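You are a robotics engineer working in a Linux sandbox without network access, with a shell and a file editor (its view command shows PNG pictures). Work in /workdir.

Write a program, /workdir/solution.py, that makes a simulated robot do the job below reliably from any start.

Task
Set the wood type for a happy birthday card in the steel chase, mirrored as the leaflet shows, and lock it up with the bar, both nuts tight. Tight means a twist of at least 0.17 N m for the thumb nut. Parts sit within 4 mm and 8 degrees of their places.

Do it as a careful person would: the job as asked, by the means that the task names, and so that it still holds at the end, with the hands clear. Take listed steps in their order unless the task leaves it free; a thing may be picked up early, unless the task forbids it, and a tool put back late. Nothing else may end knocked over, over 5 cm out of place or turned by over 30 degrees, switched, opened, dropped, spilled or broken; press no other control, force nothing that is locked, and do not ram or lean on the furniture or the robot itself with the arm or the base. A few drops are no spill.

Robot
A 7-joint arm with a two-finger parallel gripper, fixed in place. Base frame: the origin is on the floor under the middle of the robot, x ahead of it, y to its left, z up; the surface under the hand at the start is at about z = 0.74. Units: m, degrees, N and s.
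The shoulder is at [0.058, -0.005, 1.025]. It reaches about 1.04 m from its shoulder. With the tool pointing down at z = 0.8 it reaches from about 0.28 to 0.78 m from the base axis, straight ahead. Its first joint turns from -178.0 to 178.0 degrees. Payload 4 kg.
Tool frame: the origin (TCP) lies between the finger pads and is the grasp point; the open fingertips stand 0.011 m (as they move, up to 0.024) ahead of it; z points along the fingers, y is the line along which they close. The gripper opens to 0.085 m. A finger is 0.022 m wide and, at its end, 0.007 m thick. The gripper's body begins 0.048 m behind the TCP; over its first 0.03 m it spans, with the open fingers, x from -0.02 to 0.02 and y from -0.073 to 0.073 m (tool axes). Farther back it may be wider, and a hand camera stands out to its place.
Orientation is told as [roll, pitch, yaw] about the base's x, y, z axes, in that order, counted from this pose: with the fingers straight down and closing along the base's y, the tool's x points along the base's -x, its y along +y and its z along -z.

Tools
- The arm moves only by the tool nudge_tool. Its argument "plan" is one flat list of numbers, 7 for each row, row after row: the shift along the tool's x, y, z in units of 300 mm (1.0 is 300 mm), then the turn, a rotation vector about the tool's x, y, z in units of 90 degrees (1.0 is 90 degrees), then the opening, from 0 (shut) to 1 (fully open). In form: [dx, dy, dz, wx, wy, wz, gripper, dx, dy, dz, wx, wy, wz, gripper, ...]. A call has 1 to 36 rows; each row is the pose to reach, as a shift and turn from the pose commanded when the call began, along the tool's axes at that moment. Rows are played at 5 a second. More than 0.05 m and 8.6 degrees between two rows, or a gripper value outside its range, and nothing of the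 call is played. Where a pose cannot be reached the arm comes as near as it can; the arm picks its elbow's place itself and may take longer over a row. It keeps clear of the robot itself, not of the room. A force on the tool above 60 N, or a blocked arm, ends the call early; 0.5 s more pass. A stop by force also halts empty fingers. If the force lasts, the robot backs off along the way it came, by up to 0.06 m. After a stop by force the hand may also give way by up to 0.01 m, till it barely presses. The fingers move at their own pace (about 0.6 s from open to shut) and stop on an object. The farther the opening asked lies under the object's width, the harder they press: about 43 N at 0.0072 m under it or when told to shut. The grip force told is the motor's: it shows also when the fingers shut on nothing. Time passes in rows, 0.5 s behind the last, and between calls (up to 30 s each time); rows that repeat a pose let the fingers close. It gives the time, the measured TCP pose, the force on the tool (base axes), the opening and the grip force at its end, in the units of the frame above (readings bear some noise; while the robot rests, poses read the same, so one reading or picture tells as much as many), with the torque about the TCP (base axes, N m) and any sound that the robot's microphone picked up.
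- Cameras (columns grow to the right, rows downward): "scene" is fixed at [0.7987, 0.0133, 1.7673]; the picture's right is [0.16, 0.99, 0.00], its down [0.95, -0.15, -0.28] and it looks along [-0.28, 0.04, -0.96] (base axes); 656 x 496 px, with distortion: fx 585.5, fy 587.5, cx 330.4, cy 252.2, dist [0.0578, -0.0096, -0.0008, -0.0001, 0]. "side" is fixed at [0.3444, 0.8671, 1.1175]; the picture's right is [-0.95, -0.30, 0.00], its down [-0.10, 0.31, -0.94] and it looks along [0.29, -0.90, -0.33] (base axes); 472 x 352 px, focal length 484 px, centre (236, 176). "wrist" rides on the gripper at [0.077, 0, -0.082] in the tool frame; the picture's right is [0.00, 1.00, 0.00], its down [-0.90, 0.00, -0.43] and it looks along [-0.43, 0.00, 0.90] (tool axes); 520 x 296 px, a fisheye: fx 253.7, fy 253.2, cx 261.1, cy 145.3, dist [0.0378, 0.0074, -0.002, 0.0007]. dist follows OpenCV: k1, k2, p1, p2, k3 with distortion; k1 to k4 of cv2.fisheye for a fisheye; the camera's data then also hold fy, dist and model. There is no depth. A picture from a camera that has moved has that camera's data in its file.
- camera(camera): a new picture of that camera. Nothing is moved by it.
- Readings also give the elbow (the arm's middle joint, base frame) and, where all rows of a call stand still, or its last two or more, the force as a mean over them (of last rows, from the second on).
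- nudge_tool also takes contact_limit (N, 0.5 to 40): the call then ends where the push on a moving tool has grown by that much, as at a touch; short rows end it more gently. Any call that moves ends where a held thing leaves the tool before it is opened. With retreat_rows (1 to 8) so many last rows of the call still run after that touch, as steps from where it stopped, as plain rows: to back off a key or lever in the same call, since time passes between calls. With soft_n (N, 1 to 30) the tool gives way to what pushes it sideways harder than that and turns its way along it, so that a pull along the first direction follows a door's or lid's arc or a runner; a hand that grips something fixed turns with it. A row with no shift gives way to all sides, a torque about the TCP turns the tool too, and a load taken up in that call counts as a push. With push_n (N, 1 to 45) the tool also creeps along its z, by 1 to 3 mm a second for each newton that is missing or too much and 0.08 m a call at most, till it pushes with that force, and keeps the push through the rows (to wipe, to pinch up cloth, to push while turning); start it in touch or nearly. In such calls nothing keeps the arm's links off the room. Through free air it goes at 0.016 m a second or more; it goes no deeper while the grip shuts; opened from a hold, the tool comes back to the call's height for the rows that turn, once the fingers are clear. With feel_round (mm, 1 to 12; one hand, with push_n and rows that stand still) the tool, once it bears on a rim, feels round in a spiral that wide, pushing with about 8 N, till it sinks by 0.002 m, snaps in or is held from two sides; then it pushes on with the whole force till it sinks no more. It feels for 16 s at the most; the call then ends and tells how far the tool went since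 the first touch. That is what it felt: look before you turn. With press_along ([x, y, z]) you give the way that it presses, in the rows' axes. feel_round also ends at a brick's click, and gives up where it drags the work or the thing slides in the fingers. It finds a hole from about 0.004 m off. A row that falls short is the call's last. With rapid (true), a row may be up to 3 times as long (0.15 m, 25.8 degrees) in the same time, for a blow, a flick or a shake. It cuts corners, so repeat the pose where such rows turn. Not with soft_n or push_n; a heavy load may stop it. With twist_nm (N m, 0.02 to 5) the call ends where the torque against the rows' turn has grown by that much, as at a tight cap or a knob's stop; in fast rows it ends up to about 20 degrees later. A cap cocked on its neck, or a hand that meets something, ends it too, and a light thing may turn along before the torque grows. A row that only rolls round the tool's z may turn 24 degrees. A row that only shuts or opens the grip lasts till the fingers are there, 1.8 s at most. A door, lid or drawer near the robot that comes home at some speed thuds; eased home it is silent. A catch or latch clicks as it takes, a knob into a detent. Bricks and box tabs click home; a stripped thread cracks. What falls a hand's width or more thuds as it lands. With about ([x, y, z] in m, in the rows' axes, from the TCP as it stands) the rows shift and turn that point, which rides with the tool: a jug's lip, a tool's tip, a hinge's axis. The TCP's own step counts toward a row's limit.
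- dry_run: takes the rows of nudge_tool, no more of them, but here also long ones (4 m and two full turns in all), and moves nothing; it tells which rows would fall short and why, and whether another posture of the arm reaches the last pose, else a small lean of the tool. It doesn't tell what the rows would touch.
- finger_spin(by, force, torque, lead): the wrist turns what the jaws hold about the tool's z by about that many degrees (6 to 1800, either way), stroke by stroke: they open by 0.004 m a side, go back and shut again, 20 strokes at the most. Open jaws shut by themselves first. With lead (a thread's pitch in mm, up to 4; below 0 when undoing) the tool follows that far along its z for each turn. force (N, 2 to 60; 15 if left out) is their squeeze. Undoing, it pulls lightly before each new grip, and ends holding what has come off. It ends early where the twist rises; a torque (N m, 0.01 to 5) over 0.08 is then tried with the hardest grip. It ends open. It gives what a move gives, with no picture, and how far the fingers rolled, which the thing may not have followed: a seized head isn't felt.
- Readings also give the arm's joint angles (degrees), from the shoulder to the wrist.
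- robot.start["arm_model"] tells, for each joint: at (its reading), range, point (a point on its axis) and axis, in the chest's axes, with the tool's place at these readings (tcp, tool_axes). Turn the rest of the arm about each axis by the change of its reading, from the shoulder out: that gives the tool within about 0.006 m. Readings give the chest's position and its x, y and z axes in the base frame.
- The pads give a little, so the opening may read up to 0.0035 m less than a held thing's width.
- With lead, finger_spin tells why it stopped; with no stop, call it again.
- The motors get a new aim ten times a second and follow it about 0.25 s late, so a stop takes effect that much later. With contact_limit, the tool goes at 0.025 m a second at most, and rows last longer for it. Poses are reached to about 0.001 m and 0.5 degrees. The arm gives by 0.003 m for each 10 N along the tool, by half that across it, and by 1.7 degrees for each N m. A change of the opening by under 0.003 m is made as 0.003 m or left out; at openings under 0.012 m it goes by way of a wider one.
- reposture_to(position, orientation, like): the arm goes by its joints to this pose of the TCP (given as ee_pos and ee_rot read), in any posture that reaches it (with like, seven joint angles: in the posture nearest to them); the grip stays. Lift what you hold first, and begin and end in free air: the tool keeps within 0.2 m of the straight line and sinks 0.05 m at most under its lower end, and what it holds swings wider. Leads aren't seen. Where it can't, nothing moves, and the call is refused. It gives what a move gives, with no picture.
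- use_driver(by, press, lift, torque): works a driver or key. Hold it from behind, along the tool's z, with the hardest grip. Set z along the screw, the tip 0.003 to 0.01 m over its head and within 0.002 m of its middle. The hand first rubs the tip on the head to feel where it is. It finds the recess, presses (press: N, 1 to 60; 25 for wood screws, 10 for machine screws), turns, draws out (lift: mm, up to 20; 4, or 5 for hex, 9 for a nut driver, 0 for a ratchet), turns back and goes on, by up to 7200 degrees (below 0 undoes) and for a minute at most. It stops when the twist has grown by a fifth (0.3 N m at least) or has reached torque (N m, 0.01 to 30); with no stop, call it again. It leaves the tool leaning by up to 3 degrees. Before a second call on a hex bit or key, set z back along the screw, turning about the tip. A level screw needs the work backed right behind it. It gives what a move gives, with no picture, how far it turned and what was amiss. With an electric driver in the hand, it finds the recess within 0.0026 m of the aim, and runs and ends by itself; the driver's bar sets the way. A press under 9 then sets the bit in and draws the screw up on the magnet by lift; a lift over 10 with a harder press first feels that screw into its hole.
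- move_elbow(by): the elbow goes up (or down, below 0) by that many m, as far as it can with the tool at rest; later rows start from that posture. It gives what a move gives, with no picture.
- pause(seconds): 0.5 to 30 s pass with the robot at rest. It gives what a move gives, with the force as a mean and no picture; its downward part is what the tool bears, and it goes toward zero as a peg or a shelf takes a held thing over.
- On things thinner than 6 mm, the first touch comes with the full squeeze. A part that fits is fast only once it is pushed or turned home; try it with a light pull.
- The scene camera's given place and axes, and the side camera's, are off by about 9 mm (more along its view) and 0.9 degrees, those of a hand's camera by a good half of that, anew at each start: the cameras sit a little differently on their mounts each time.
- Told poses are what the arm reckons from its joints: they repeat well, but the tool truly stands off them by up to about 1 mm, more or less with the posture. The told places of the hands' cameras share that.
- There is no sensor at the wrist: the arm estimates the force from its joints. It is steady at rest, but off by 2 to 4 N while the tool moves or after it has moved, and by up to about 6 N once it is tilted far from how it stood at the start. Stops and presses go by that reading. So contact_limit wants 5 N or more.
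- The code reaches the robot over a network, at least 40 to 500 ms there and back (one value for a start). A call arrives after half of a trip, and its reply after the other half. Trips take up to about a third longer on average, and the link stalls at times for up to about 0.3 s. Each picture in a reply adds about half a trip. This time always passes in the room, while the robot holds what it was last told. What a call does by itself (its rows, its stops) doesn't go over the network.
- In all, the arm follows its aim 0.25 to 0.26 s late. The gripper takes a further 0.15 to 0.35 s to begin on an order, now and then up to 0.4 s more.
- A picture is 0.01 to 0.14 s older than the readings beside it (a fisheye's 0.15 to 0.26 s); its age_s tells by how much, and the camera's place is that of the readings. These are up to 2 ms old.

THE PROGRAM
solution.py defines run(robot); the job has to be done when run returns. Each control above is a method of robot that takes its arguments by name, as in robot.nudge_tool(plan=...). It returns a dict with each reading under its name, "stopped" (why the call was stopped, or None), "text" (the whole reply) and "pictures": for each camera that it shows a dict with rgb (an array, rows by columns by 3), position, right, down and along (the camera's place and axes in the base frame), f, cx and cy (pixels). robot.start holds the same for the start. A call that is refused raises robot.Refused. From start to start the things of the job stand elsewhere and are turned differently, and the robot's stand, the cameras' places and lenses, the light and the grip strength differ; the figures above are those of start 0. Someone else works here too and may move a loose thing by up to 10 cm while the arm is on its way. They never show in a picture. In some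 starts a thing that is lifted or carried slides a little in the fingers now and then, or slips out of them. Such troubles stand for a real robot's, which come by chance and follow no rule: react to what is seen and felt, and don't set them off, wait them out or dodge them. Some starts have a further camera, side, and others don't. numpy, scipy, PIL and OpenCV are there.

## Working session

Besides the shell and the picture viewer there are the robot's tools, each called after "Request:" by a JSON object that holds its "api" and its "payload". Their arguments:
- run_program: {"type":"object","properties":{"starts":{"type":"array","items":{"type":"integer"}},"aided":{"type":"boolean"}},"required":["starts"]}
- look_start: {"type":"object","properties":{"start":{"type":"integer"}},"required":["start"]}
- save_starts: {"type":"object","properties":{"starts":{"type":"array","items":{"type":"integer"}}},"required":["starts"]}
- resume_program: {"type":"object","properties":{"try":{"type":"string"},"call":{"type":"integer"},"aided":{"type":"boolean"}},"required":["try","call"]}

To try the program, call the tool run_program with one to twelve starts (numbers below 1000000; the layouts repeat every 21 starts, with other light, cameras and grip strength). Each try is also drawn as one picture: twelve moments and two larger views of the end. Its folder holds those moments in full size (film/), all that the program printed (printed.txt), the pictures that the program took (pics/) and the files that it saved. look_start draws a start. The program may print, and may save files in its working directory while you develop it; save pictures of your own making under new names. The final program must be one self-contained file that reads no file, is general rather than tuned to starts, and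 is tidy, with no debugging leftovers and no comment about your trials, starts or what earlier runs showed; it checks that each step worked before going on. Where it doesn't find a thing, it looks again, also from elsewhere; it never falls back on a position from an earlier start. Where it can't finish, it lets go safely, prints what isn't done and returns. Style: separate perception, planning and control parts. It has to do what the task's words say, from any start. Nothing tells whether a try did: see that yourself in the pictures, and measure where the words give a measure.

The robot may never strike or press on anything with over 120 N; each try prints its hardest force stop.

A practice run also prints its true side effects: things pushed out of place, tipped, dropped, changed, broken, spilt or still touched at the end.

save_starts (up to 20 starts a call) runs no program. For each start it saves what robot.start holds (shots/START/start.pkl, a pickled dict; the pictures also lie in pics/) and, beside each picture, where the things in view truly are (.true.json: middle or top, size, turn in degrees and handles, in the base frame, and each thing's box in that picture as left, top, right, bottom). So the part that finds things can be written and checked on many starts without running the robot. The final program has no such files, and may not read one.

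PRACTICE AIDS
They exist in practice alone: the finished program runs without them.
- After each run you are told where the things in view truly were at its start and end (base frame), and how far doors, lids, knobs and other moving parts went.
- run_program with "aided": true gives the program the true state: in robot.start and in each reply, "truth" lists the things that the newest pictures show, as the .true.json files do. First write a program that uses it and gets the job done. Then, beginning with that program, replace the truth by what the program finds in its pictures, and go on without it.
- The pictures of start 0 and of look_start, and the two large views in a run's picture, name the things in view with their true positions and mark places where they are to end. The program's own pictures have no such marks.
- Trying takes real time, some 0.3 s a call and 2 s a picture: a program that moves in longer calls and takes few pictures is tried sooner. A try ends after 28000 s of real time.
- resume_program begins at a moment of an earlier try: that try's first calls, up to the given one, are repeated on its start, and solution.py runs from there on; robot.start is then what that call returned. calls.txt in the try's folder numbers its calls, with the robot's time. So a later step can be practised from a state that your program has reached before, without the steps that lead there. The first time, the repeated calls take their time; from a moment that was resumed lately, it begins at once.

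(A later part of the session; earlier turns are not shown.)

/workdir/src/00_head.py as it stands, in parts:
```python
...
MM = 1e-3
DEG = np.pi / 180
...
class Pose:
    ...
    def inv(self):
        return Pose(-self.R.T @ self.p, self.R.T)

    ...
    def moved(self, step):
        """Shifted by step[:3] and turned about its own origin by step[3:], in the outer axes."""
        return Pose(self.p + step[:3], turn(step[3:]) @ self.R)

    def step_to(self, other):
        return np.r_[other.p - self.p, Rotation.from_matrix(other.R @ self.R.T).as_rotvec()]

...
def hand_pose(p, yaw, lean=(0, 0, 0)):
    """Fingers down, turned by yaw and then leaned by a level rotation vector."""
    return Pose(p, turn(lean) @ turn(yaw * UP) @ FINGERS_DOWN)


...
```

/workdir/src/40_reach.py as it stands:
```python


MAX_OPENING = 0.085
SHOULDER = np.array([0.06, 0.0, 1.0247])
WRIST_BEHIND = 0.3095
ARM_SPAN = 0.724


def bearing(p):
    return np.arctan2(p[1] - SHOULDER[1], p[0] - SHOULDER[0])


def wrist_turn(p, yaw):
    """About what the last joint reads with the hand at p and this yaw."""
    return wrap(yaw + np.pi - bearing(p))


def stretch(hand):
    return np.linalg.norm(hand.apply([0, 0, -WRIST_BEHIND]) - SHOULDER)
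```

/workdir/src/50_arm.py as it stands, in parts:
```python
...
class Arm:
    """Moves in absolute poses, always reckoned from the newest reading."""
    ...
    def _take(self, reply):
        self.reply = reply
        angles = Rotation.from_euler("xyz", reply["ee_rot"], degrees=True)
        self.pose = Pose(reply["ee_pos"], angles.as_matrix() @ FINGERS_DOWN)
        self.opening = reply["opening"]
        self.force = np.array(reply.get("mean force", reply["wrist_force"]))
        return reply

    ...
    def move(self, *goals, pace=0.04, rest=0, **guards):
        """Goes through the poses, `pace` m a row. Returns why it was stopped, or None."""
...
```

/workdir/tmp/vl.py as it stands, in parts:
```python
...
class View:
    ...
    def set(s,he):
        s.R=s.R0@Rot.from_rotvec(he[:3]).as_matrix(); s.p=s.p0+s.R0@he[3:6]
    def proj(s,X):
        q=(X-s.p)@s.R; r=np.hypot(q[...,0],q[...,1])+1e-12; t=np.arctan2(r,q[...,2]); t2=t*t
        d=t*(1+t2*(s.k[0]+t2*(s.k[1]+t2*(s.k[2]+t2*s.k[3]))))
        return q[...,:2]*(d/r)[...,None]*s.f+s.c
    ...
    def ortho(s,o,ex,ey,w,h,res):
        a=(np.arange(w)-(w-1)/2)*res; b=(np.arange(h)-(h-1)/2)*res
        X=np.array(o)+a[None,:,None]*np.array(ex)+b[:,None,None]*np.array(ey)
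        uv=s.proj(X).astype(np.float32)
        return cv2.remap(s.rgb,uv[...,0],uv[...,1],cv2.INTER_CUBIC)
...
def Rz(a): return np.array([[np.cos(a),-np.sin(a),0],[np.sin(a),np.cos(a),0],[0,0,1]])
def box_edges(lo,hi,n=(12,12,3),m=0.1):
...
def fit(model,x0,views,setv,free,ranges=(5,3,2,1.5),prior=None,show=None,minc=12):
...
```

```bash
cd /workdir; cat src/00_head.py src/40_reach.py src/50_arm.py > solution.py; cat >> solution.py <<'E'
def run(robot):
    a=Arm(robot)
    h=hand_pose([0.58,0.04,0.84],-90*DEG); a.move(h); a.move(h)
    aim=[h]
    def go(poses):
        rows=[]
        for q in poses:
            s=aim[0].inv()@q; rows+=[*(s.p/0.3),*(Rotation.from_matrix(s.R).as_rotvec()/(90*DEG)),1.0]
        a._take(robot.nudge_tool(plan=[float(v) for v in rows])); aim[0]=poses[-1]
        e=aim[0].step_to(a.pose); return np.r_[e[:3]/MM,e[3:]/DEG]
    def at(x=0,y=0,z=0,w=0): return h.moved(np.array([x*MM,y*MM,z*MM,0,0,w*DEG]))
    f=lambda v:' '.join(f'{x:.1f}' for x in v)
    ramp=list(np.arange(1,15)*0.15); ramp+=ramp[::-1][1:]+[0]
    print('ramp yaw',f([go([at(w=w)])[5] for w in ramp]))
    print('ramp y',f([go([at(y=2*w)])[1] for w in ramp]))
    print('ramp x',f([go([at(x=2*w)])[0] for w in ramp]))
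    for amp in [1,2,4,-1,-2,-4]:
        for n in [1,5]:
            E=[]
            for k in range(5):
                t=k*0.13
                E.append(go([at(t+2*amp,t+2*amp,2*abs(amp),t+amp)]*2+[at(t+2*amp*s,t+2*amp*s,2*abs(amp)*s,t+amp*s) for s in np.arange(n-1,-1,-1)/n]))
            E=np.array(E); print('amp',amp,'n',n,'x',f(E[:,0]),'| y',f(E[:,1]),'| z',f(E[:,2]),'| w',f(E[:,5]))
    E=[]
    for k in range(8):
        t=k*0.13
        E.append(go([at(t+2*s,t+2*s,2*s,t+s) for s in [2,-1.7,1.4,-1.1,0.8,-0.6,0.4,-0.3,0.2,-0.1,0]]))
    E=np.array(E); print('dither','x',f(E[:,0]),'| y',f(E[:,1]),'| z',f(E[:,2]),'| w',f(E[:,5]))
    for k in range(3):
        go([at(3,3,15,k-1)]); print('descend',' / '.join(f(go([at(0,0,z,0)])[[0,1,2,5]]) for z in [15,12,9,6,3,0]))
E
```

```text
(no output)
```

Request:
{"api": "run_program", "payload": {"starts": [0], "aided": true}}

```text
start 0: the program ran to its end; ended at 199 s after 175 calls; force stops 0; side effects: none; picture: runs/007_start0/film.png
truly, at the start (base frame, m): type chase middle [0.574, 0.042, 0.751], turned -90.0 degrees; daisy block middle [0.65, 0.377, 0.757], turned -87.0 degrees; letter h block middle [0.59, 0.273, 0.757], turned -89.0 degrees; letter a block middle [0.65, 0.325, 0.757], turned -92.0 degrees; letter p block middle [0.579, 0.389, 0.757], turned 142.0 degrees; letter p block middle [0.641, -0.285, 0.757], turned -97.0 degrees; letter y block middle [0.65, 0.273, 0.757], turned -90.0 degrees; daisy block middle [0.648, -0.181, 0.757], turned -94.0 degrees; letter b block middle [0.581, -0.28, 0.757], turned -96.0 degrees; letter i block middle [0.728, 0.275, 0.757], turned 169.0 degrees; letter r block middle [0.588, -0.163, 0.757], turned -151.0 degrees; letter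 t block middle [0.71, 0.325, 0.757], turned -93.0 degrees; letter h block middle [0.644, -0.233, 0.757], turned -92.0 degrees; letter d block middle [0.59, 0.325, 0.757], turned -91.0 degrees; letter a block middle [0.716, -0.293, 0.757], turned -19.0 degrees; letter y block middle [0.744, -0.117, 0.752], turned -106.0 degrees
truly, at the end (base frame, m): type chase middle [0.574, 0.042, 0.751], turned -90.0 degrees; daisy block middle [0.65, 0.377, 0.757], turned -87.0 degrees; letter h block middle [0.59, 0.273, 0.757], turned -89.0 degrees; letter a block middle [0.65, 0.325, 0.757], turned -92.0 degrees; letter p block middle [0.579, 0.389, 0.757], turned 142.0 degrees; letter p block middle [0.641, -0.285, 0.757], turned -97.0 degrees; letter y block middle [0.65, 0.273, 0.757], turned -90.0 degrees; daisy block middle [0.648, -0.181, 0.757], turned -94.0 degrees; letter b block middle [0.581, -0.28, 0.757], turned -96.0 degrees; letter i block middle [0.728, 0.275, 0.757], turned 169.0 degrees; letter r block middle [0.588, -0.163, 0.757], turned -151.0 degrees; letter t block middle [0.71, 0.325, 0.757], turned -93.0 degrees; letter h block middle [0.644, -0.233, 0.757], turned -92.0 degrees; letter d block middle [0.59, 0.325, 0.757], turned -91.0 degrees; letter a block middle [0.716, -0.293, 0.757], turned -19.0 degrees; letter y block middle [0.744, -0.117, 0.752], turned -106.0 degrees
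ramp yaw 0.2 0.0 0.4 0.2 0.1 0.4 0.3 0.1 0.5 0.3 0.2 0.0 0.4 0.2 0.4 0.5 0.1 0.3 0.5 0.6 0.3 0.4 0.6 0.2 0.4 0.5 0.2 0.3
ramp y -0.2 -0.5 0.2 -0.2 -0.5 0.3 0.0 -0.3 -0.6 0.2 -0.2 -0.4 0.4 0.1 0.3 -0.7 -0.4 -0.0 0.3 -0.4 0.0 0.3 -0.5 -0.2 0.1 0.5 -0.2 0.2
ramp x -0.7 -1.0 -0.2 -0.6 -0.9 0.0 -0.4 -0.6 -1.0 -0.6 -0.9 -1.2 -0.4 -0.7 -0.4 -0.1 -0.7 -0.4 -0.2 -0.9 -0.5 -0.3 0.0 -0.7 -0.3 -0.1 -0.6 -0.2
amp 1 n 1 x -0.3 -1.0 -0.5 -0.4 -0.7 | y 0.2 0.3 0.0 -0.5 -0.6 | z -0.2 -0.7 -0.6 -0.1 -0.6 | w 0.3 0.3 0.2 0.3 0.3
amp 1 n 5 x -1.2 -0.2 0.1 0.0 -0.2 | y 0.1 -0.3 0.0 -0.3 -0.5 | z -0.3 -0.4 0.0 -0.3 0.1 | w 0.4 0.3 0.6 0.3 0.2
amp 2 n 1 x -0.5 -0.9 -0.9 -1.0 -0.2 | y 0.3 -0.5 -0.6 -0.7 -0.2 | z 0.3 -0.2 -0.1 -0.5 0.1 | w 0.1 0.3 0.1 0.4 0.6
amp 2 n 5 x -0.1 -0.6 -1.0 -0.9 -0.7 | y -0.5 -0.5 -0.2 -0.3 -0.2 | z -0.2 0.3 -0.2 0.2 0.3 | w 0.5 0.2 0.4 0.3 0.5
amp 4 n 1 x -0.9 -0.7 -0.4 -0.3 -0.6 | y -0.3 -0.5 -1.3 -0.9 -0.5 | z -0.4 0.2 -0.1 -0.5 0.0 | w 0.5 0.5 0.1 0.2 0.4
amp 4 n 5 x -0.8 -0.4 -0.5 -0.6 -1.1 | y -0.7 -1.0 -0.4 -0.3 -1.0 | z 0.2 -0.3 0.4 0.2 0.1 | w 0.5 0.4 0.1 0.4 0.2
amp -1 n 1 x -1.3 -1.3 -1.6 -0.9 -1.0 | y -0.7 -0.5 -0.9 -0.7 -1.1 | z -0.1 -0.2 -0.4 0.4 0.3 | w 0.1 0.4 0.3 0.2 0.3
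amp -1 n 5 x -1.5 -0.8 -1.4 -1.9 -1.3 | y -0.6 -1.1 -1.2 -1.3 -1.2 | z -0.1 0.1 -0.5 -0.1 -0.1 | w 0.4 0.3 0.2 0.3 0.2
amp -2 n 1 x -1.2 -1.7 -1.1 -0.8 -0.8 | y -0.8 -1.0 -0.8 -1.1 -0.9 | z -0.3 -0.3 0.0 -0.3 0.5 | w 0.3 0.3 0.2 0.2 0.1
amp -2 n 5 x -1.0 -1.8 -1.6 -1.6 -1.9 | y -1.1 -1.1 -1.4 -1.4 -1.1 | z 0.1 -0.3 0.1 0.0 -0.3 | w 0.2 0.1 0.0 0.1 0.2
amp -4 n 1 x -1.6 -1.1 -1.3 -1.8 -1.5 | y -1.0 -0.7 -0.7 -1.2 -1.2 | z -0.5 0.3 0.1 0.4 0.1 | w 0.2 0.3 0.2 0.0 0.2
amp -4 n 5 x -1.7 -0.9 -1.5 -1.7 -1.0 | y -1.3 -1.0 -1.3 -1.0 -1.3 | z -0.1 -0.2 -0.3 -0.2 -0.2 | w 0.1 0.3 0.2 0.2 0.1
dither x -1.2 -1.3 -1.6 -1.7 -1.8 -1.3 -1.7 -2.0 | y -1.0 -1.5 -1.5 -1.8 -1.0 -1.6 -1.2 -1.3 | z 0.0 0.0 -0.4 -0.5 0.0 0.1 -0.1 -0.3 | w 0.2 0.2 0.3 0.4 0.3 0.1 0.4 0.2
descend -2.2 -2.0 0.1 0.2 / -1.9 -2.0 -0.3 0.3 / -2.2 -1.8 -0.4 0.3 / -2.3 -1.8 -0.7 0.3 / -2.0 -1.8 0.4 0.3 / -1.6 -1.6 -0.1 0.3
descend -1.9 -1.2 -0.1 0.2 / -1.8 -1.3 -0.3 0.3 / -1.9 -1.9 -0.4 0.2 / -2.3 -1.3 -0.3 0.3 / -2.2 -1.3 -0.2 0.3 / -2.0 -1.4 -0.4 0.3
descend -1.8 -1.8 -0.2 0.4 / -1.5 -1.8 -0.3 0.4 / -2.5 -1.6 -0.5 0.4 / -2.1 -1.7 -0.5 0.4 / -2.1 -1.6 -0.5 0.4 / -1.7 -1.6 0.1 0.4
```

```bash
cd /workdir; cat src/00_head.py src/40_reach.py src/50_arm.py > solution.py; cat >> solution.py <<'E'
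def run(robot):
    a=Arm(robot)
    h=hand_pose([0.55,0.04,0.84],-60*DEG); a.move(h); a.move(h)
    def go(*rows,**kw):
        pl=[]
        for r in rows: pl+=[r[0]/300,r[1]/300,r[2]/300,r[3]/90,r[4]/90,r[5]/90,1.0]
        a._take(robot.nudge_tool(plan=pl,**kw)); p=a.pose.p/MM; e=a.reply['ee_rot']
        return f'({p[0]:.1f} {p[1]:.1f} {p[2]:.1f})' if not any(rows[-1][3:]) else f'({e[0]} {e[1]} {e[2]})'
    print('x.3',*[go([0.3,0,0,0,0,0]) for k in range(12)])
    print('z.3',*[go([0,0,0.3,0,0,0]) for k in range(10)])
    print('z5.3',*[go([0,0,-5.3,0,0,0]) for k in range(8)])
    print('z5.3 3rows',*[go([0,0,2,0,0,0],[0,0,4,0,0,0],[0,0,5.3,0,0,0]) for k in range(8)])
    print('z.3 limit',*[go([0,0,0.3,0,0,0],contact_limit=10) for k in range(8)])
    print('x.3 soft',*[go([0.3,0,0,0,0,0],soft_n=10) for k in range(10)])
    print('x.3 rapid',*[go([0.3,0,0,0,0,0],rapid=True) for k in range(8)])
    print('x.3 about',*[go([0.3,0,0,0,0,0],about=[0,0,0.02]) for k in range(8)])
    print('w.15',*[go([0,0,0,0,0,0.15]) for k in range(8)])
    print('w5.2',*[go([0,0,0,0,0,5.2]) for k in range(8)])
    print('wx.15',*[go([0,0,0,0.15,0,0]) for k in range(10)])
    for k in range(5):
        r=robot.reposture_to(position=[0.55+0.0003*k,0.04+0.0003*k,0.84],orientation=[0,0,-90+0.15*k],like=a.reply['joint angles']); a._take(r); print(r['ee_pos'],r['ee_rot'],r['time_s'])
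E
```

```text
(no output)
```

Request:
{"api": "run_program", "payload": {"starts": [0], "aided": true}}

```text
start 0: the program ran to its end; ended at 84 s after 105 calls; force stops 0; side effects: none; picture: runs/008_start0/film.png
truly, at the start (base frame, m): type chase middle [0.574, 0.042, 0.751], turned -90.0 degrees; daisy block middle [0.65, 0.377, 0.757], turned -87.0 degrees; letter h block middle [0.59, 0.273, 0.757], turned -89.0 degrees; letter a block middle [0.65, 0.325, 0.757], turned -92.0 degrees; letter p block middle [0.579, 0.389, 0.757], turned 142.0 degrees; letter p block middle [0.641, -0.285, 0.757], turned -97.0 degrees; letter y block middle [0.65, 0.273, 0.757], turned -90.0 degrees; daisy block middle [0.648, -0.181, 0.757], turned -94.0 degrees; letter b block middle [0.581, -0.28, 0.757], turned -96.0 degrees; letter i block middle [0.728, 0.275, 0.757], turned 169.0 degrees; letter r block middle [0.588, -0.163, 0.757], turned -151.0 degrees; letter t block middle [0.71, 0.325, 0.757], turned -93.0 degrees; letter h block middle [0.644, -0.233, 0.757], turned -92.0 degrees; letter d block middle [0.59, 0.325, 0.757], turned -91.0 degrees; letter a block middle [0.716, -0.293, 0.757], turned -19.0 degrees; letter y block middle [0.744, -0.117, 0.752], turned -106.0 degrees
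truly, at the end (base frame, m): type chase middle [0.574, 0.042, 0.751], turned -90.0 degrees; daisy block middle [0.65, 0.377, 0.757], turned -87.0 degrees; letter h block middle [0.59, 0.273, 0.757], turned -89.0 degrees; letter a block middle [0.65, 0.325, 0.757], turned -92.0 degrees; letter p block middle [0.579, 0.389, 0.757], turned 142.0 degrees; letter p block middle [0.641, -0.285, 0.757], turned -97.0 degrees; letter y block middle [0.65, 0.273, 0.757], turned -90.0 degrees; daisy block middle [0.648, -0.181, 0.757], turned -94.0 degrees; letter b block middle [0.581, -0.28, 0.757], turned -96.0 degrees; letter i block middle [0.728, 0.275, 0.757], turned 169.0 degrees; letter r block middle [0.588, -0.163, 0.757], turned -151.0 degrees; letter t block middle [0.71, 0.325, 0.757], turned -93.0 degrees; letter h block middle [0.644, -0.233, 0.757], turned -92.0 degrees; letter d block middle [0.59, 0.325, 0.757], turned -91.0 degrees; letter a block middle [0.716, -0.293, 0.757], turned -19.0 degrees; letter y block middle [0.744, -0.117, 0.752], turned -106.0 degrees
x.3 (550.8 39.7 839.7) (550.2 39.5 840.0) (550.5 40.7 840.0) (550.4 40.7 839.8) (550.4 40.7 839.9) (550.5 40.7 839.9) (549.5 41.8 839.8) (549.5 41.7 839.9) (549.5 41.7 839.8) (549.5 41.7 839.8) (549.5 41.7 839.8) (548.6 43.0 839.9)
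z.3 (548.6 42.9 840.0) (548.6 42.9 838.8) (548.6 42.9 839.0) (548.6 42.9 839.0) (548.6 42.8 837.8) (548.6 42.8 837.9) (548.6 42.8 837.9) (548.8 42.7 836.9) (548.7 42.7 837.0) (548.7 42.7 837.0)
z5.3 (548.4 42.8 842.3) (549.4 42.8 847.4) (548.9 42.8 852.7) (548.8 42.6 858.2) (548.7 42.4 863.3) (548.2 42.4 868.6) (549.0 42.3 873.9) (548.8 42.2 879.4)
z5.3 3rows (549.0 42.6 873.7) (549.6 42.5 868.6) (548.9 42.8 862.9) (549.0 42.8 857.6) (548.8 43.0 852.5) (548.8 42.9 847.3) (549.0 42.6 842.2) (548.5 42.6 836.4)
z.3 limit (548.5 42.6 836.8) (548.7 42.6 835.7) (548.7 42.6 835.8) (548.7 42.6 835.8) (548.8 42.7 834.6) (548.8 42.8 834.7) (548.8 42.8 834.8) (548.8 42.8 834.7)
x.3 soft (548.8 42.8 834.7) (548.8 42.8 834.7) (548.8 43.8 833.7) (548.8 43.7 833.9) (547.9 43.8 834.0) (547.9 43.8 834.0) (548.2 44.8 834.0) (548.2 44.7 833.9) (548.2 44.7 834.0) (547.0 44.9 834.0)
x.3 rapid (547.4 45.8 833.9) (547.3 45.7 833.8) (547.3 45.7 833.8) (547.3 45.7 833.8) (546.3 47.1 834.0) (546.4 46.9 834.1) (546.4 46.9 834.0) (546.4 46.9 834.0)
x.3 about (546.4 46.9 834.0) (545.4 48.2 834.1) (545.6 48.1 834.1) (545.5 48.1 834.0) (545.5 48.1 834.0) (545.8 49.0 833.9) (545.8 48.9 833.8) (544.5 49.0 834.0)
w.15 (0.1 -0.1 -59.7) (0.1 -0.1 -60.1) (0.1 -0.1 -60.2) (0.1 -0.1 -60.2) (0.1 -0.1 -60.2) (0.1 -0.1 -60.6) (0.1 -0.1 -60.7) (0.1 -0.1 -60.7)
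w5.2 (0.1 -0.1 -66.1) (0.0 0.0 -71.2) (0.0 0.0 -76.6) (0.0 0.0 -81.8) (0.0 0.0 -87.1) (0.0 0.0 -92.1) (-0.1 0.0 -97.5) (-0.1 0.0 -102.4)
wx.15 (0.0 0.0 -102.3) (-0.1 0.0 -102.3) (-0.5 0.0 -102.4) (-0.6 -0.1 -102.3) (-0.6 -0.1 -102.3) (-1.1 -0.1 -102.3) (-1.0 -0.1 -102.3) (-1.0 -0.1 -102.3) (-1.1 -0.1 -102.3) (-1.6 -0.1 -102.3)
[0.55, 0.0401, 0.8398] [-0.2, -0.2, -90.0] 81.2
[0.5501, 0.0403, 0.8399] [-0.2, -0.2, -90.1] 81.9
[0.5504, 0.0403, 0.84] [-0.2, -0.2, -89.6] 82.7
[0.5506, 0.0415, 0.8402] [-0.2, -0.2, -89.6] 83.5
[0.5505, 0.0414, 0.84] [-0.2, -0.2, -89.6] 84.2
```

```bash
cd /workdir; cat > tmp/l1.py <<'E'
import sys; sys.path.insert(0,'/workdir/tmp')
from vl import *
xc=np.load('/workdir/tmp/chasefit.npy')
log=pickle.load(open('/workdir/runs/005_start0/log.pkl','rb'))[:19]+pickle.load(open('/workdir/runs/006_start0/log.pkl','rb'))+pickle.load(open('/workdir/runs/004_start0/log.pkl','rb'))[35:47]
VV=[View(r['pictures']['wrist'],xc[:6]) for t,r,_ in log]
B={'H':(0.59,0.273,-89),'D':(0.59,0.325,-91),'Y':(0.65,0.273,-90),'A':(0.65,0.325,-92),'*':(0.65,0.377,-87),'T':(0.71,0.325,-93),'E':(0.71,0.377,-91),'I':(0.728,0.275,169),
 'R':(0.588,-0.163,-151),'L':(0.704,-0.237,-94),'P':(0.641,-0.285,-97),'B':(0.581,-0.28,-96)}
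def views_of(c):
    out=[]
    for v in VV:
        uv=v.proj(c); d=v.p-c
        if 50<uv[0]<470 and 38<uv[1]<165 and np.linalg.norm(d)<0.175 and d[2]/np.linalg.norm(d)>0.82: out.append(v)
    return out
if __name__=='__main__':
    tiles=[];S={}
    for k,(x,y,yaw) in B.items():
        c=np.array([x+0.0004,y+0.0004,0.7683]); R=Rz(np.radians(yaw)); vs=views_of(c)
        ims=[v.ortho(c,R[:,0],-R[:,1],340,400,0.0001).astype(np.float32) for v in vs]
        def ink(i): 
            g=cv2.GaussianBlur(i,(0,0),1.5); return np.clip(np.log((g[...,0]+5)/(g[...,2]+5)),0.1,0.6)
        ref=ink(np.median(ims,0).astype(np.float32)); al=[]; sh=[]
        for im in ims:
            m=cv2.matchTemplate(ink(im),ref[25:-25,25:-25],cv2.TM_CCOEFF_NORMED); dy,dx=np.array(np.unravel_index(m.argmax(),m.shape))-25
            al.append(np.roll(im,(-dy,-dx),(0,1))); sh.append((dx,dy))
        im=np.median(al,0); S[k]=im; print(k,len(vs),np.std(sh,0).round(1))
        tiles.append(np.clip(im*1.3,0,255).astype(np.uint8)[:,:,::-1])
    pickle.dump(S,open('/workdir/tmp/letters.pkl','wb'))
    cv2.imwrite('/workdir/tmp/a.png',np.vstack([np.hstack(tiles[:6]),np.hstack(tiles[6:])]))
E
python3 tmp/l1.py
```

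```text
H 9 [1.6 1.8]
D 10 [1.3 1.9]
Y 11 [2.3 1.7]
A 16 [1.9 2.2]
* 10 [2.4 1.3]
T 12 [2.4 2. ]
E 12 [1.8 2.1]
I 9 [1.4 3.5]
R 7 [2.3 2.7]
L 12 [2.7 1.7]
P 13 [2.6 1.9]
B 8 [2.2 2. ]
```

View /workdir/tmp/a.png

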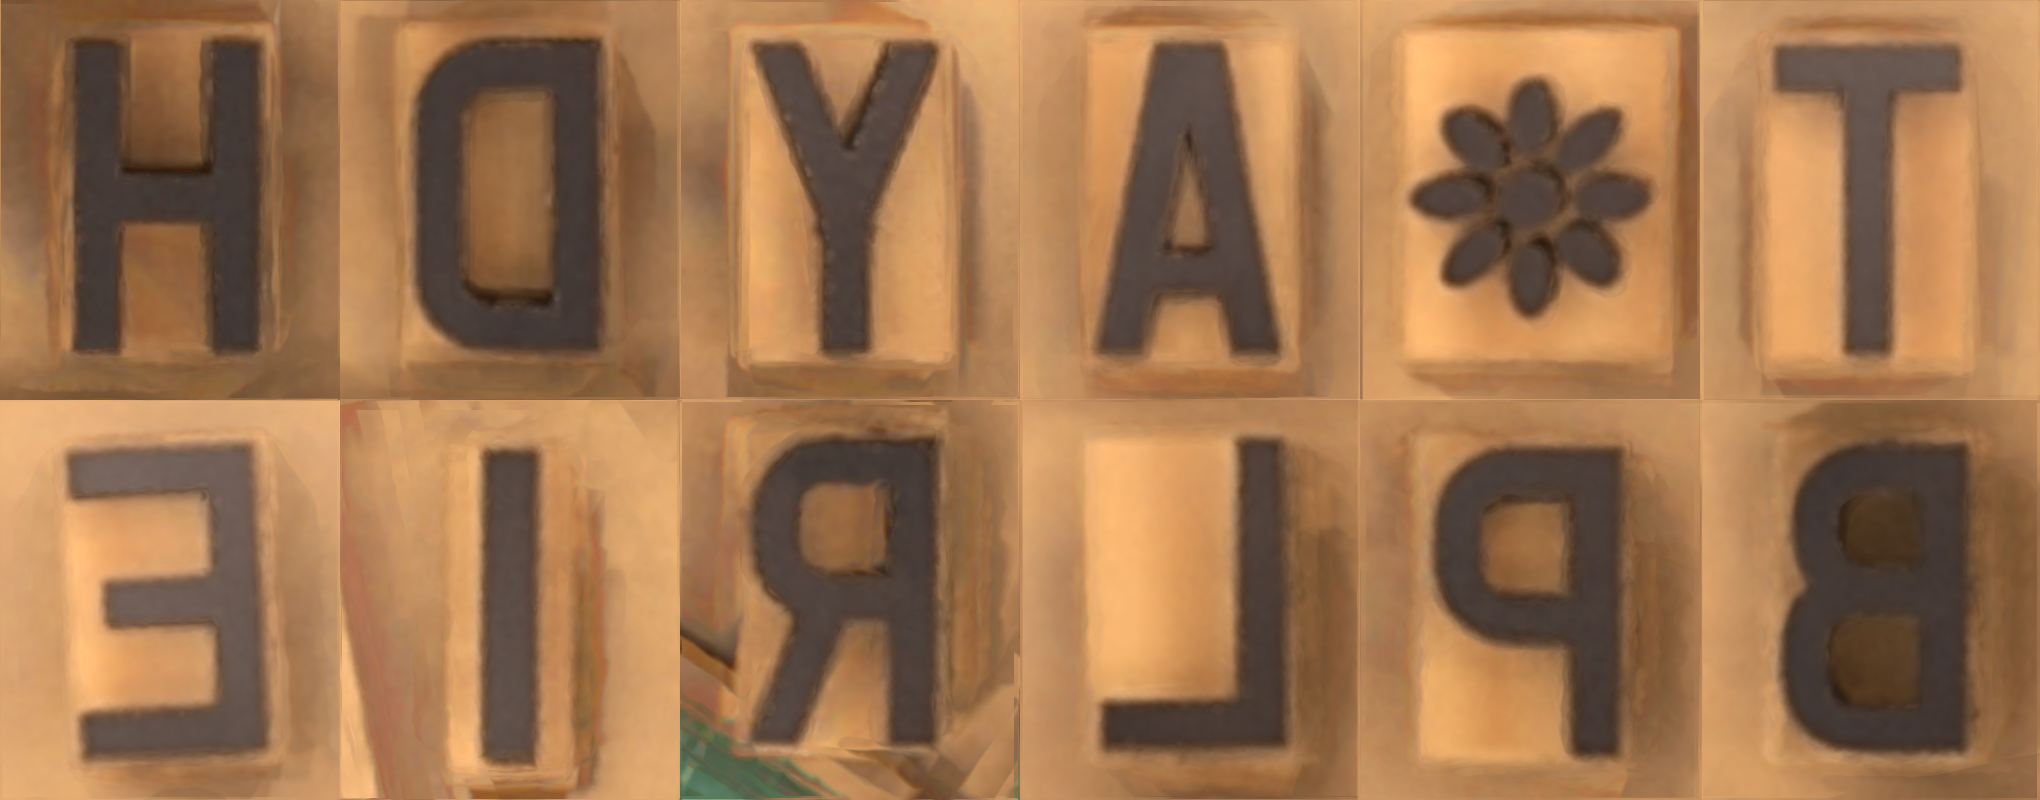

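```bash
cd /workdir; cat > tmp/glyph.py <<'E'
import numpy as np
def unit(v): return v/(np.linalg.norm(v,axis=-1,keepdims=True)+1e-12)
def rounded(*corners):
    points=[]
    for i,(x,y,*radius) in enumerate(corners):
        corner=np.array([x,y],float)
        if not radius: points.append(corner); continue
        a,b=(unit(np.array(corners[k%len(corners)][:2])-corner)*radius[0] for k in (i-1,i+1))
        points+=[corner+a*(1-np.sin(t))+b*(1-np.cos(t)) for t in np.linspace(0,np.pi/2,5)]
    return np.array(points)
def mirrored(*half): return rounded(*half,*[(-x,y) for x,y in half[::-1] if x])
def oval(c,a,b,ang):
    t=np.arange(14)*2*np.pi/14; z=(c+a*np.cos(t)+1j*b*np.sin(t))*np.exp(1j*ang); return np.stack([z.real,z.imag],1)
W,H,S=9.3,15.5,4.8
G={
 'H':[mirrored((W-S,S/2),(W-S,H),(W,H),(W,-H),(W-S,-H),(W-S,-S/2))],
 'A':[mirrored((3.5,H),(W,-H),(4.4,-H),(3.3,-9.5)),mirrored((0,7.3),(2.4,-5.3))],
 'Y':[mirrored((0,4.5),(4.5,H),(W,H),(S/2,-1.7),(S/2,-H))],
 'T':[mirrored((W,H),(W,H-S),(S/2,H-S),(S/2,-H))],
 'I':[mirrored((2.8,H),(2.8,-H))],
 'L':[rounded((W,H),(W,-H),(-W,-H),(-W,S-H),(W-S,S-H),(W-S,H))],
 'E':[rounded((W,H),(W,-H),(-W,-H),(-W,S-H),(W-S,S-H),(W-S,-S/2),(-6.4,-S/2),(-6.4,S/2),(W-S,S/2),(W-S,H-S),(-W,H-S),(-W,H))],
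 'D':[rounded((W,H),(W,-H),(-W,-H,8),(-W,H,8)),rounded((W-S,H-S),(W-S,S-H),(S-W,S-H,3.2),(S-W,H-S,3.2))],
 'P':[rounded((W,H),(W,-H),(W-S,-H),(W-S,-4),(-W,-4,8),(-W,H,8)),rounded((W-S,H-S),(W-S,0.8),(S-W,0.8,3.2),(S-W,H-S,3.2))],
 'R':[rounded((W,H),(W,-H),(W-S,-H),(W-S,-2.7),(0,-2.7),(-4.3,-H),(-W,-H),(-4.7,-1.9),(-8,0.6),(-W,5),(-W,H,8)),rounded((W-S,H-S),(W-S,2.1),(S-W,2.1,3.2),(S-W,H-S,3.2))],
 'B':[rounded((W,H),(W,-H),(-W,-H,7),(-W,-3.5),(-8.4,-0.5),(-6.3,1.6),(-7.8,3.8),(-8.2,6),(-8.2,H,7)),rounded((W-S,H-S),(W-S,3.4),(-3.4,3.4,2.5),(-3.4,H-S,2.5)),rounded((W-S,-1.4),(W-S,S-H),(S-W,S-H,2.5),(S-W,-1.4,2.5))],
 '*':[oval(0,3,3,0)]+[oval(8,4.1,2.4,k*np.pi/4) for k in range(8)],
}
def samples(polys,step=1.2):
    P=[];T=[]
    for p in polys:
        for a,b in zip(p,np.roll(p,-1,0)):
            L=np.linalg.norm(b-a); n=max(1,int(L/step))
            for t in (np.arange(n)+0.5)/n: P.append(a+t*(b-a)); T.append((b-a)/L)
    return np.pad(np.array(P)*1e-3,((0,0),(0,1))),np.pad(np.array(T),((0,0),(0,1)))
E
cat > tmp/l2.py <<'E'
import sys; sys.path.insert(0,'/workdir/tmp')
from l1 import *
from glyph import *
import io,contextlib
tiles=[]
for k,(x,y,yaw) in B.items():
    c=np.array([x+0.0004,y+0.0004,0.7683]); V=views_of(c); GP,GT=samples(G[k]); U=box_edges([0,0,0],[1,1,1],(8,12,6))
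    def setv(v,x,i): v.set(xc[:6]+np.r_[0,0,0,x[10+3*i:13+3*i]])
    def m1(x,eye,full):
        R=Rz(x[3]); P=GP@R.T+x[:3]
        return (P,GT@R.T,np.ones(len(P),bool)) if full else P
    def m2(x,eye,full):
        R=Rz(x[3]); lo=np.array([x[8]-x[4],x[9]-x[5],-x[7]]); hi=np.array([x[8]+x[4],x[9]+x[5],-x[6]]); P=lo+U[0]*(hi-lo)
        if not full: return P@R.T+x[:3]
        e=(eye-x[:3])@R; d=unit(e-P); f=np.einsum('nkj,nj->nk',U[2],d)
        ok=((f[:,0]*f[:,1]<0)&(abs(f).min(1)>0.12))|(f.min(1)>0.15)
        ok&=~((U[0][:,2]==1)&(f.min(1)<0)&(f.min(1)<-0.25))
        return P@R.T+x[:3],U[1]@R.T,ok
    x0=np.r_[c,np.radians(yaw),{'I':0.0063,'*':0.0138}.get(k,0.0108),0.017,0.002,0.0233,0,0,np.zeros(3*len(V))]
    with contextlib.redirect_stdout(io.StringIO()):
        x,_=fit(m1,x0,V,setv,[0,1,2,3],ranges=(3,2,2))
        x,_=fit(m1,x,V,setv,[0,1,2,3]+list(range(10,len(x))),ranges=(2,1.5),prior=lambda z:z[10:]/0.0003*0.5)
        x,_=fit(m2,x,V,setv,[4,5,6,7,8,9],ranges=(1.5,1.5,1.5),minc=6)
    print(k,(x[:3]*1e3).round(1),np.degrees(x[3]).round(1),'w l relief h dx dy',(x[4:10]*1e3*[2,2,1,1,1,1]).round(2))
    R=Rz(x[3]); im=np.median([v.ortho(x[:3],R[:,0],-R[:,1],300,360,0.0001) for v in V],0); im=np.clip(im*1.3,0,255).astype(np.uint8)[:,:,::-1].copy()
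    cv2.polylines(im,[np.round((p*[10,-10]+[149.5,179.5])*16).astype(np.int32) for p in G[k]],True,(0,255,0),1,cv2.LINE_AA,4); tiles.append(im)
cv2.imwrite('/workdir/tmp/a.png',np.vstack([np.hstack(tiles[:6]),np.hstack(tiles[6:])]))
# fingers
log=pickle.load(open('/workdir/runs/004_start0/log.pkl','rb'))[47:]
import vl; vl.fingers_mask=lambda uv:np.zeros(len(uv),bool)
pic=log[0][1]['pictures']['wrist']; 
for t,r,l in log:
    pic=r['pictures']['wrist']; Rt=Rot.from_euler('xyz',l['ee_rot'],degrees=True).as_matrix()@np.diag([-1,1,-1.]); v=View(pic)
    print(l['opening'],((v.p0-l['ee_pos'])@Rt*1e3).round(2),(Rt.T@v.R0).round(4).ravel())
E
python3 tmp/l2.py
```

```text
H [590.5 273.6 768.1] -89.1 w l relief h dx dy [20.73 33.53  2.75 23.09 -0.21  0.12]
D [590.7 325.6 768.4] -90.8 w l relief h dx dy [ 2.080e+01  3.339e+01  3.100e+00  2.326e+01  1.000e-02 -6.000e-02]
Y [650.4 273.7 768.8] -90.1 w l relief h dx dy [20.91 33.22  3.31 23.39  0.04  0.13]
A [650.5 325.5 768.2] -92.1 w l relief h dx dy [ 2.086e+01  3.342e+01  2.940e+00  2.330e+01  4.000e-02 -1.000e-02]
* [650.5 377.6 767.9] -87.0 w l relief h dx dy [ 2.739e+01  3.351e+01  2.960e+00  2.338e+01  1.000e-02 -6.000e-02]
T [710.4 325.6 768. ] -93.0 w l relief h dx dy [ 2.101e+01  3.346e+01  3.180e+00  2.357e+01 -0.000e+00 -3.000e-02]
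E [710.4 377.7 768.1] -88.1 w l relief h dx dy [2.078e+01 3.320e+01 1.820e+00 2.285e+01 1.600e-01 1.000e-02]
I [728.5 275.7 768.4] 168.7 w l relief h dx dy [12.53 33.63  3.3  23.27 -0.08  0.07]
R [ 589.2 -163.   768.1] -151.4 w l relief h dx dy [20.24 33.83  4.19 24.67  0.07 -0.27]
L [ 705.  -237.   768.1] -93.3 w l relief h dx dy [21.05 33.22  2.47 23.72 -0.07  0.12]
P [ 641.2 -284.3  768.5] -97.0 w l relief h dx dy [20.9  33.26  3.44 23.71 -0.06  0.  ]
B [ 581.4 -279.9  767.7] -95.9 w l relief h dx dy [20.98 33.1   3.98 24.37 -0.13  0.27]
0.0853 [ 77.26  -0.3  -81.83] [ 1.000e-04 -9.034e-01 -4.288e-01  1.000e+00  3.000e-04 -2.000e-04
  3.000e-04 -4.288e-01  9.034e-01]
0.0681 [ 77.26  -0.3  -81.83] [ 2.000e-04 -9.034e-01 -4.287e-01  1.000e+00  4.000e-04 -2.000e-04
  3.000e-04 -4.287e-01  9.034e-01]
0.0512 [ 77.26  -0.3  -81.83] [ 2.000e-04 -9.034e-01 -4.287e-01  1.000e+00  4.000e-04 -2.000e-04
  3.000e-04 -4.287e-01  9.034e-01]
0.0421 [ 77.26  -0.3  -81.83] [ 2.000e-04 -9.034e-01 -4.287e-01  1.000e+00  4.000e-04 -2.000e-04
  3.000e-04 -4.287e-01  9.034e-01]
0.0341 [ 77.26  -0.3  -81.83] [ 1.000e-04 -9.034e-01 -4.287e-01  1.000e+00  3.000e-04 -2.000e-04
  3.000e-04 -4.287e-01  9.034e-01]
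0.0252 [ 77.26  -0.3  -81.83] [ 1.000e-04 -9.034e-01 -4.287e-01  1.000e+00  3.000e-04 -2.000e-04
  3.000e-04 -4.287e-01  9.034e-01]
0.0172 [ 77.26  -0.3  -81.83] [ 2.000e-04 -9.034e-01 -4.287e-01  1.000e+00  3.000e-04 -2.000e-04
  3.000e-04 -4.287e-01  9.034e-01]
0.0 [ 77.26  -0.3  -81.83] [ 1.000e-04 -9.034e-01 -4.287e-01  1.000e+00  3.000e-04 -2.000e-04
  3.000e-04 -4.287e-01  9.034e-01]
```

View /workdir/tmp/a.png

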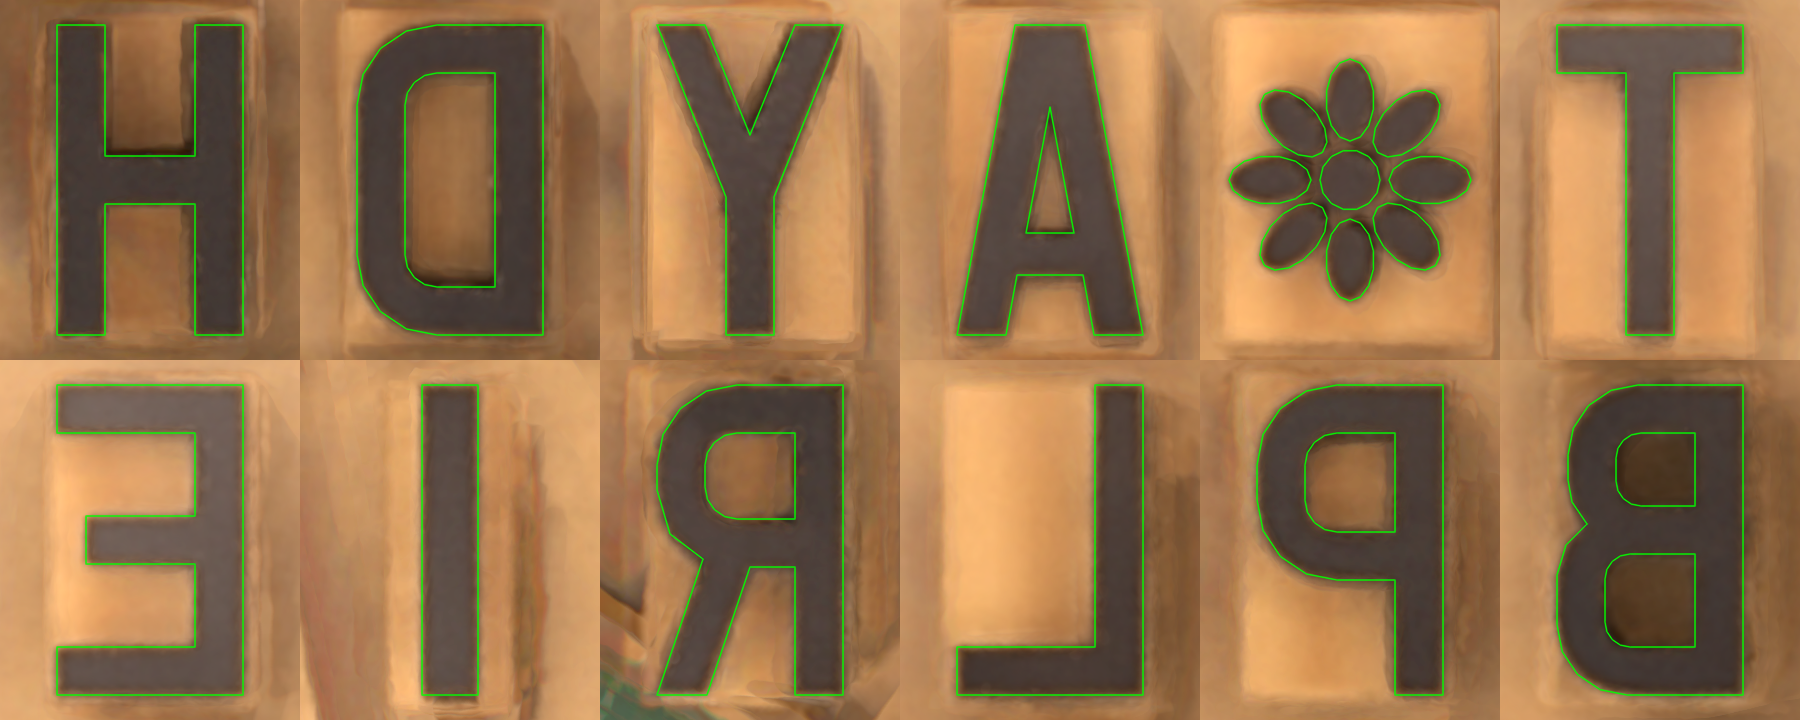

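```bash
cd /workdir; cat > tmp/g1.py <<'E'
import sys; sys.path.insert(0,'/workdir/tmp')
from vl import *
import vl
for run in ['004','006']:
    log=pickle.load(open(f'/workdir/runs/{run}_start0/log.pkl','rb')); A=[]
    for t,r,l in log:
        pic=r['pictures']['wrist']; Rt=Rot.from_euler('xyz',l['ee_rot'],degrees=True).as_matrix()@np.diag([-1,1,-1.]); v=View(pic); M=Rt.T@v.R0
        A.append(np.r_[(v.p0-l['ee_pos'])@Rt*1e3,np.degrees(np.arcsin([M[0,2],M[1,2],M[1,1]]))])
    A=np.array(A); print(A.mean(0).round(2),A.std(0).round(2)); print(A[:8].round(2))
for s in range(0,20,4):
    l=pickle.load(open(f'/workdir/shots/{s}/start.pkl','rb')); Rt=Rot.from_euler('xyz',l['ee_rot'],degrees=True).as_matrix()@np.diag([-1,1,-1.]); v=View(l['pictures']['wrist']); M=Rt.T@v.R0
    print(s,np.r_[(v.p0-l['ee_pos'])@Rt*1e3,np.degrees(np.arcsin([M[0,2],M[1,2],M[1,1]]))].round(2))
log=pickle.load(open('/workdir/runs/004_start0/log.pkl','rb'))[47:]
ims=[cv2.resize(np.clip(log[i][1]['pictures']['wrist']['rgb'][165:,110:410,::-1]*1.8,0,255).astype(np.uint8),None,fx=3,fy=3,interpolation=cv2.INTER_CUBIC) for i in (0,3,5,7)]
cv2.imwrite('/workdir/tmp/a.png',np.vstack([np.hstack(ims[:2]),np.hstack(ims[2:])]))
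E
python3 tmp/g1.py
```

```text
[ 7.699e+01 -1.000e-02 -8.168e+01 -2.547e+01 -1.000e-02 -1.000e-02] [0.28 0.37 0.21 0.05 0.04 0.04]
[[ 7.676e+01  2.300e-01 -8.163e+01 -2.552e+01  0.000e+00  3.000e-02]
 [ 7.665e+01  1.500e-01 -8.157e+01 -2.552e+01  2.000e-02 -3.000e-02]
 [ 7.722e+01  4.300e-01 -8.177e+01 -2.543e+01  2.000e-02  1.000e-02]
 [ 7.722e+01 -1.000e-02 -8.157e+01 -2.551e+01 -1.000e-02  4.000e-02]
 [ 7.722e+01  7.000e-02 -8.147e+01 -2.548e+01  3.000e-02  1.000e-02]
 [ 7.736e+01 -2.900e-01 -8.176e+01 -2.549e+01 -8.000e-02 -2.000e-02]
 [ 7.680e+01 -5.400e-01 -8.170e+01 -2.552e+01  0.000e+00  2.000e-02]
 [ 7.662e+01 -4.300e-01 -8.173e+01 -2.549e+01 -5.000e-02  0.000e+00]]
[ 7.699e+01 -1.000e-01 -8.161e+01 -2.548e+01 -2.000e-02 -2.000e-02] [0.33 0.3  0.17 0.05 0.05 0.03]
[[ 7.696e+01  6.700e-01 -8.173e+01 -2.545e+01  6.000e-02 -9.000e-02]
 [ 7.731e+01  1.000e-02 -8.150e+01 -2.548e+01 -2.000e-02 -5.000e-02]
 [ 7.671e+01 -2.200e-01 -8.187e+01 -2.548e+01 -7.000e-02  5.000e-02]
 [ 7.720e+01  1.500e-01 -8.166e+01 -2.543e+01  5.000e-02 -3.000e-02]
 [ 7.722e+01 -1.000e-02 -8.128e+01 -2.541e+01 -1.000e-02 -4.000e-02]
 [ 7.699e+01  5.200e-01 -8.155e+01 -2.549e+01  0.000e+00 -1.000e-02]
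 [ 7.658e+01 -9.000e-02 -8.161e+01 -2.554e+01 -4.000e-02 -3.000e-02]
 [ 7.693e+01 -5.400e-01 -8.181e+01 -2.543e+01 -8.000e-02 -2.000e-02]]
0 [ 7.646e+01  1.300e-01 -8.173e+01 -2.551e+01 -5.000e-02  2.000e-02]
4 [ 7.736e+01 -2.600e-01 -8.174e+01 -2.553e+01 -8.000e-02 -4.000e-02]
8 [ 7.750e+01  1.000e-01 -8.180e+01 -2.555e+01  3.000e-02  4.000e-02]
12 [ 7.730e+01 -1.000e-01 -8.200e+01 -2.535e+01  5.000e-02  5.000e-02]
16 [ 7.660e+01  6.000e-01 -8.150e+01 -2.542e+01 -6.000e-02 -6.000e-02]
```

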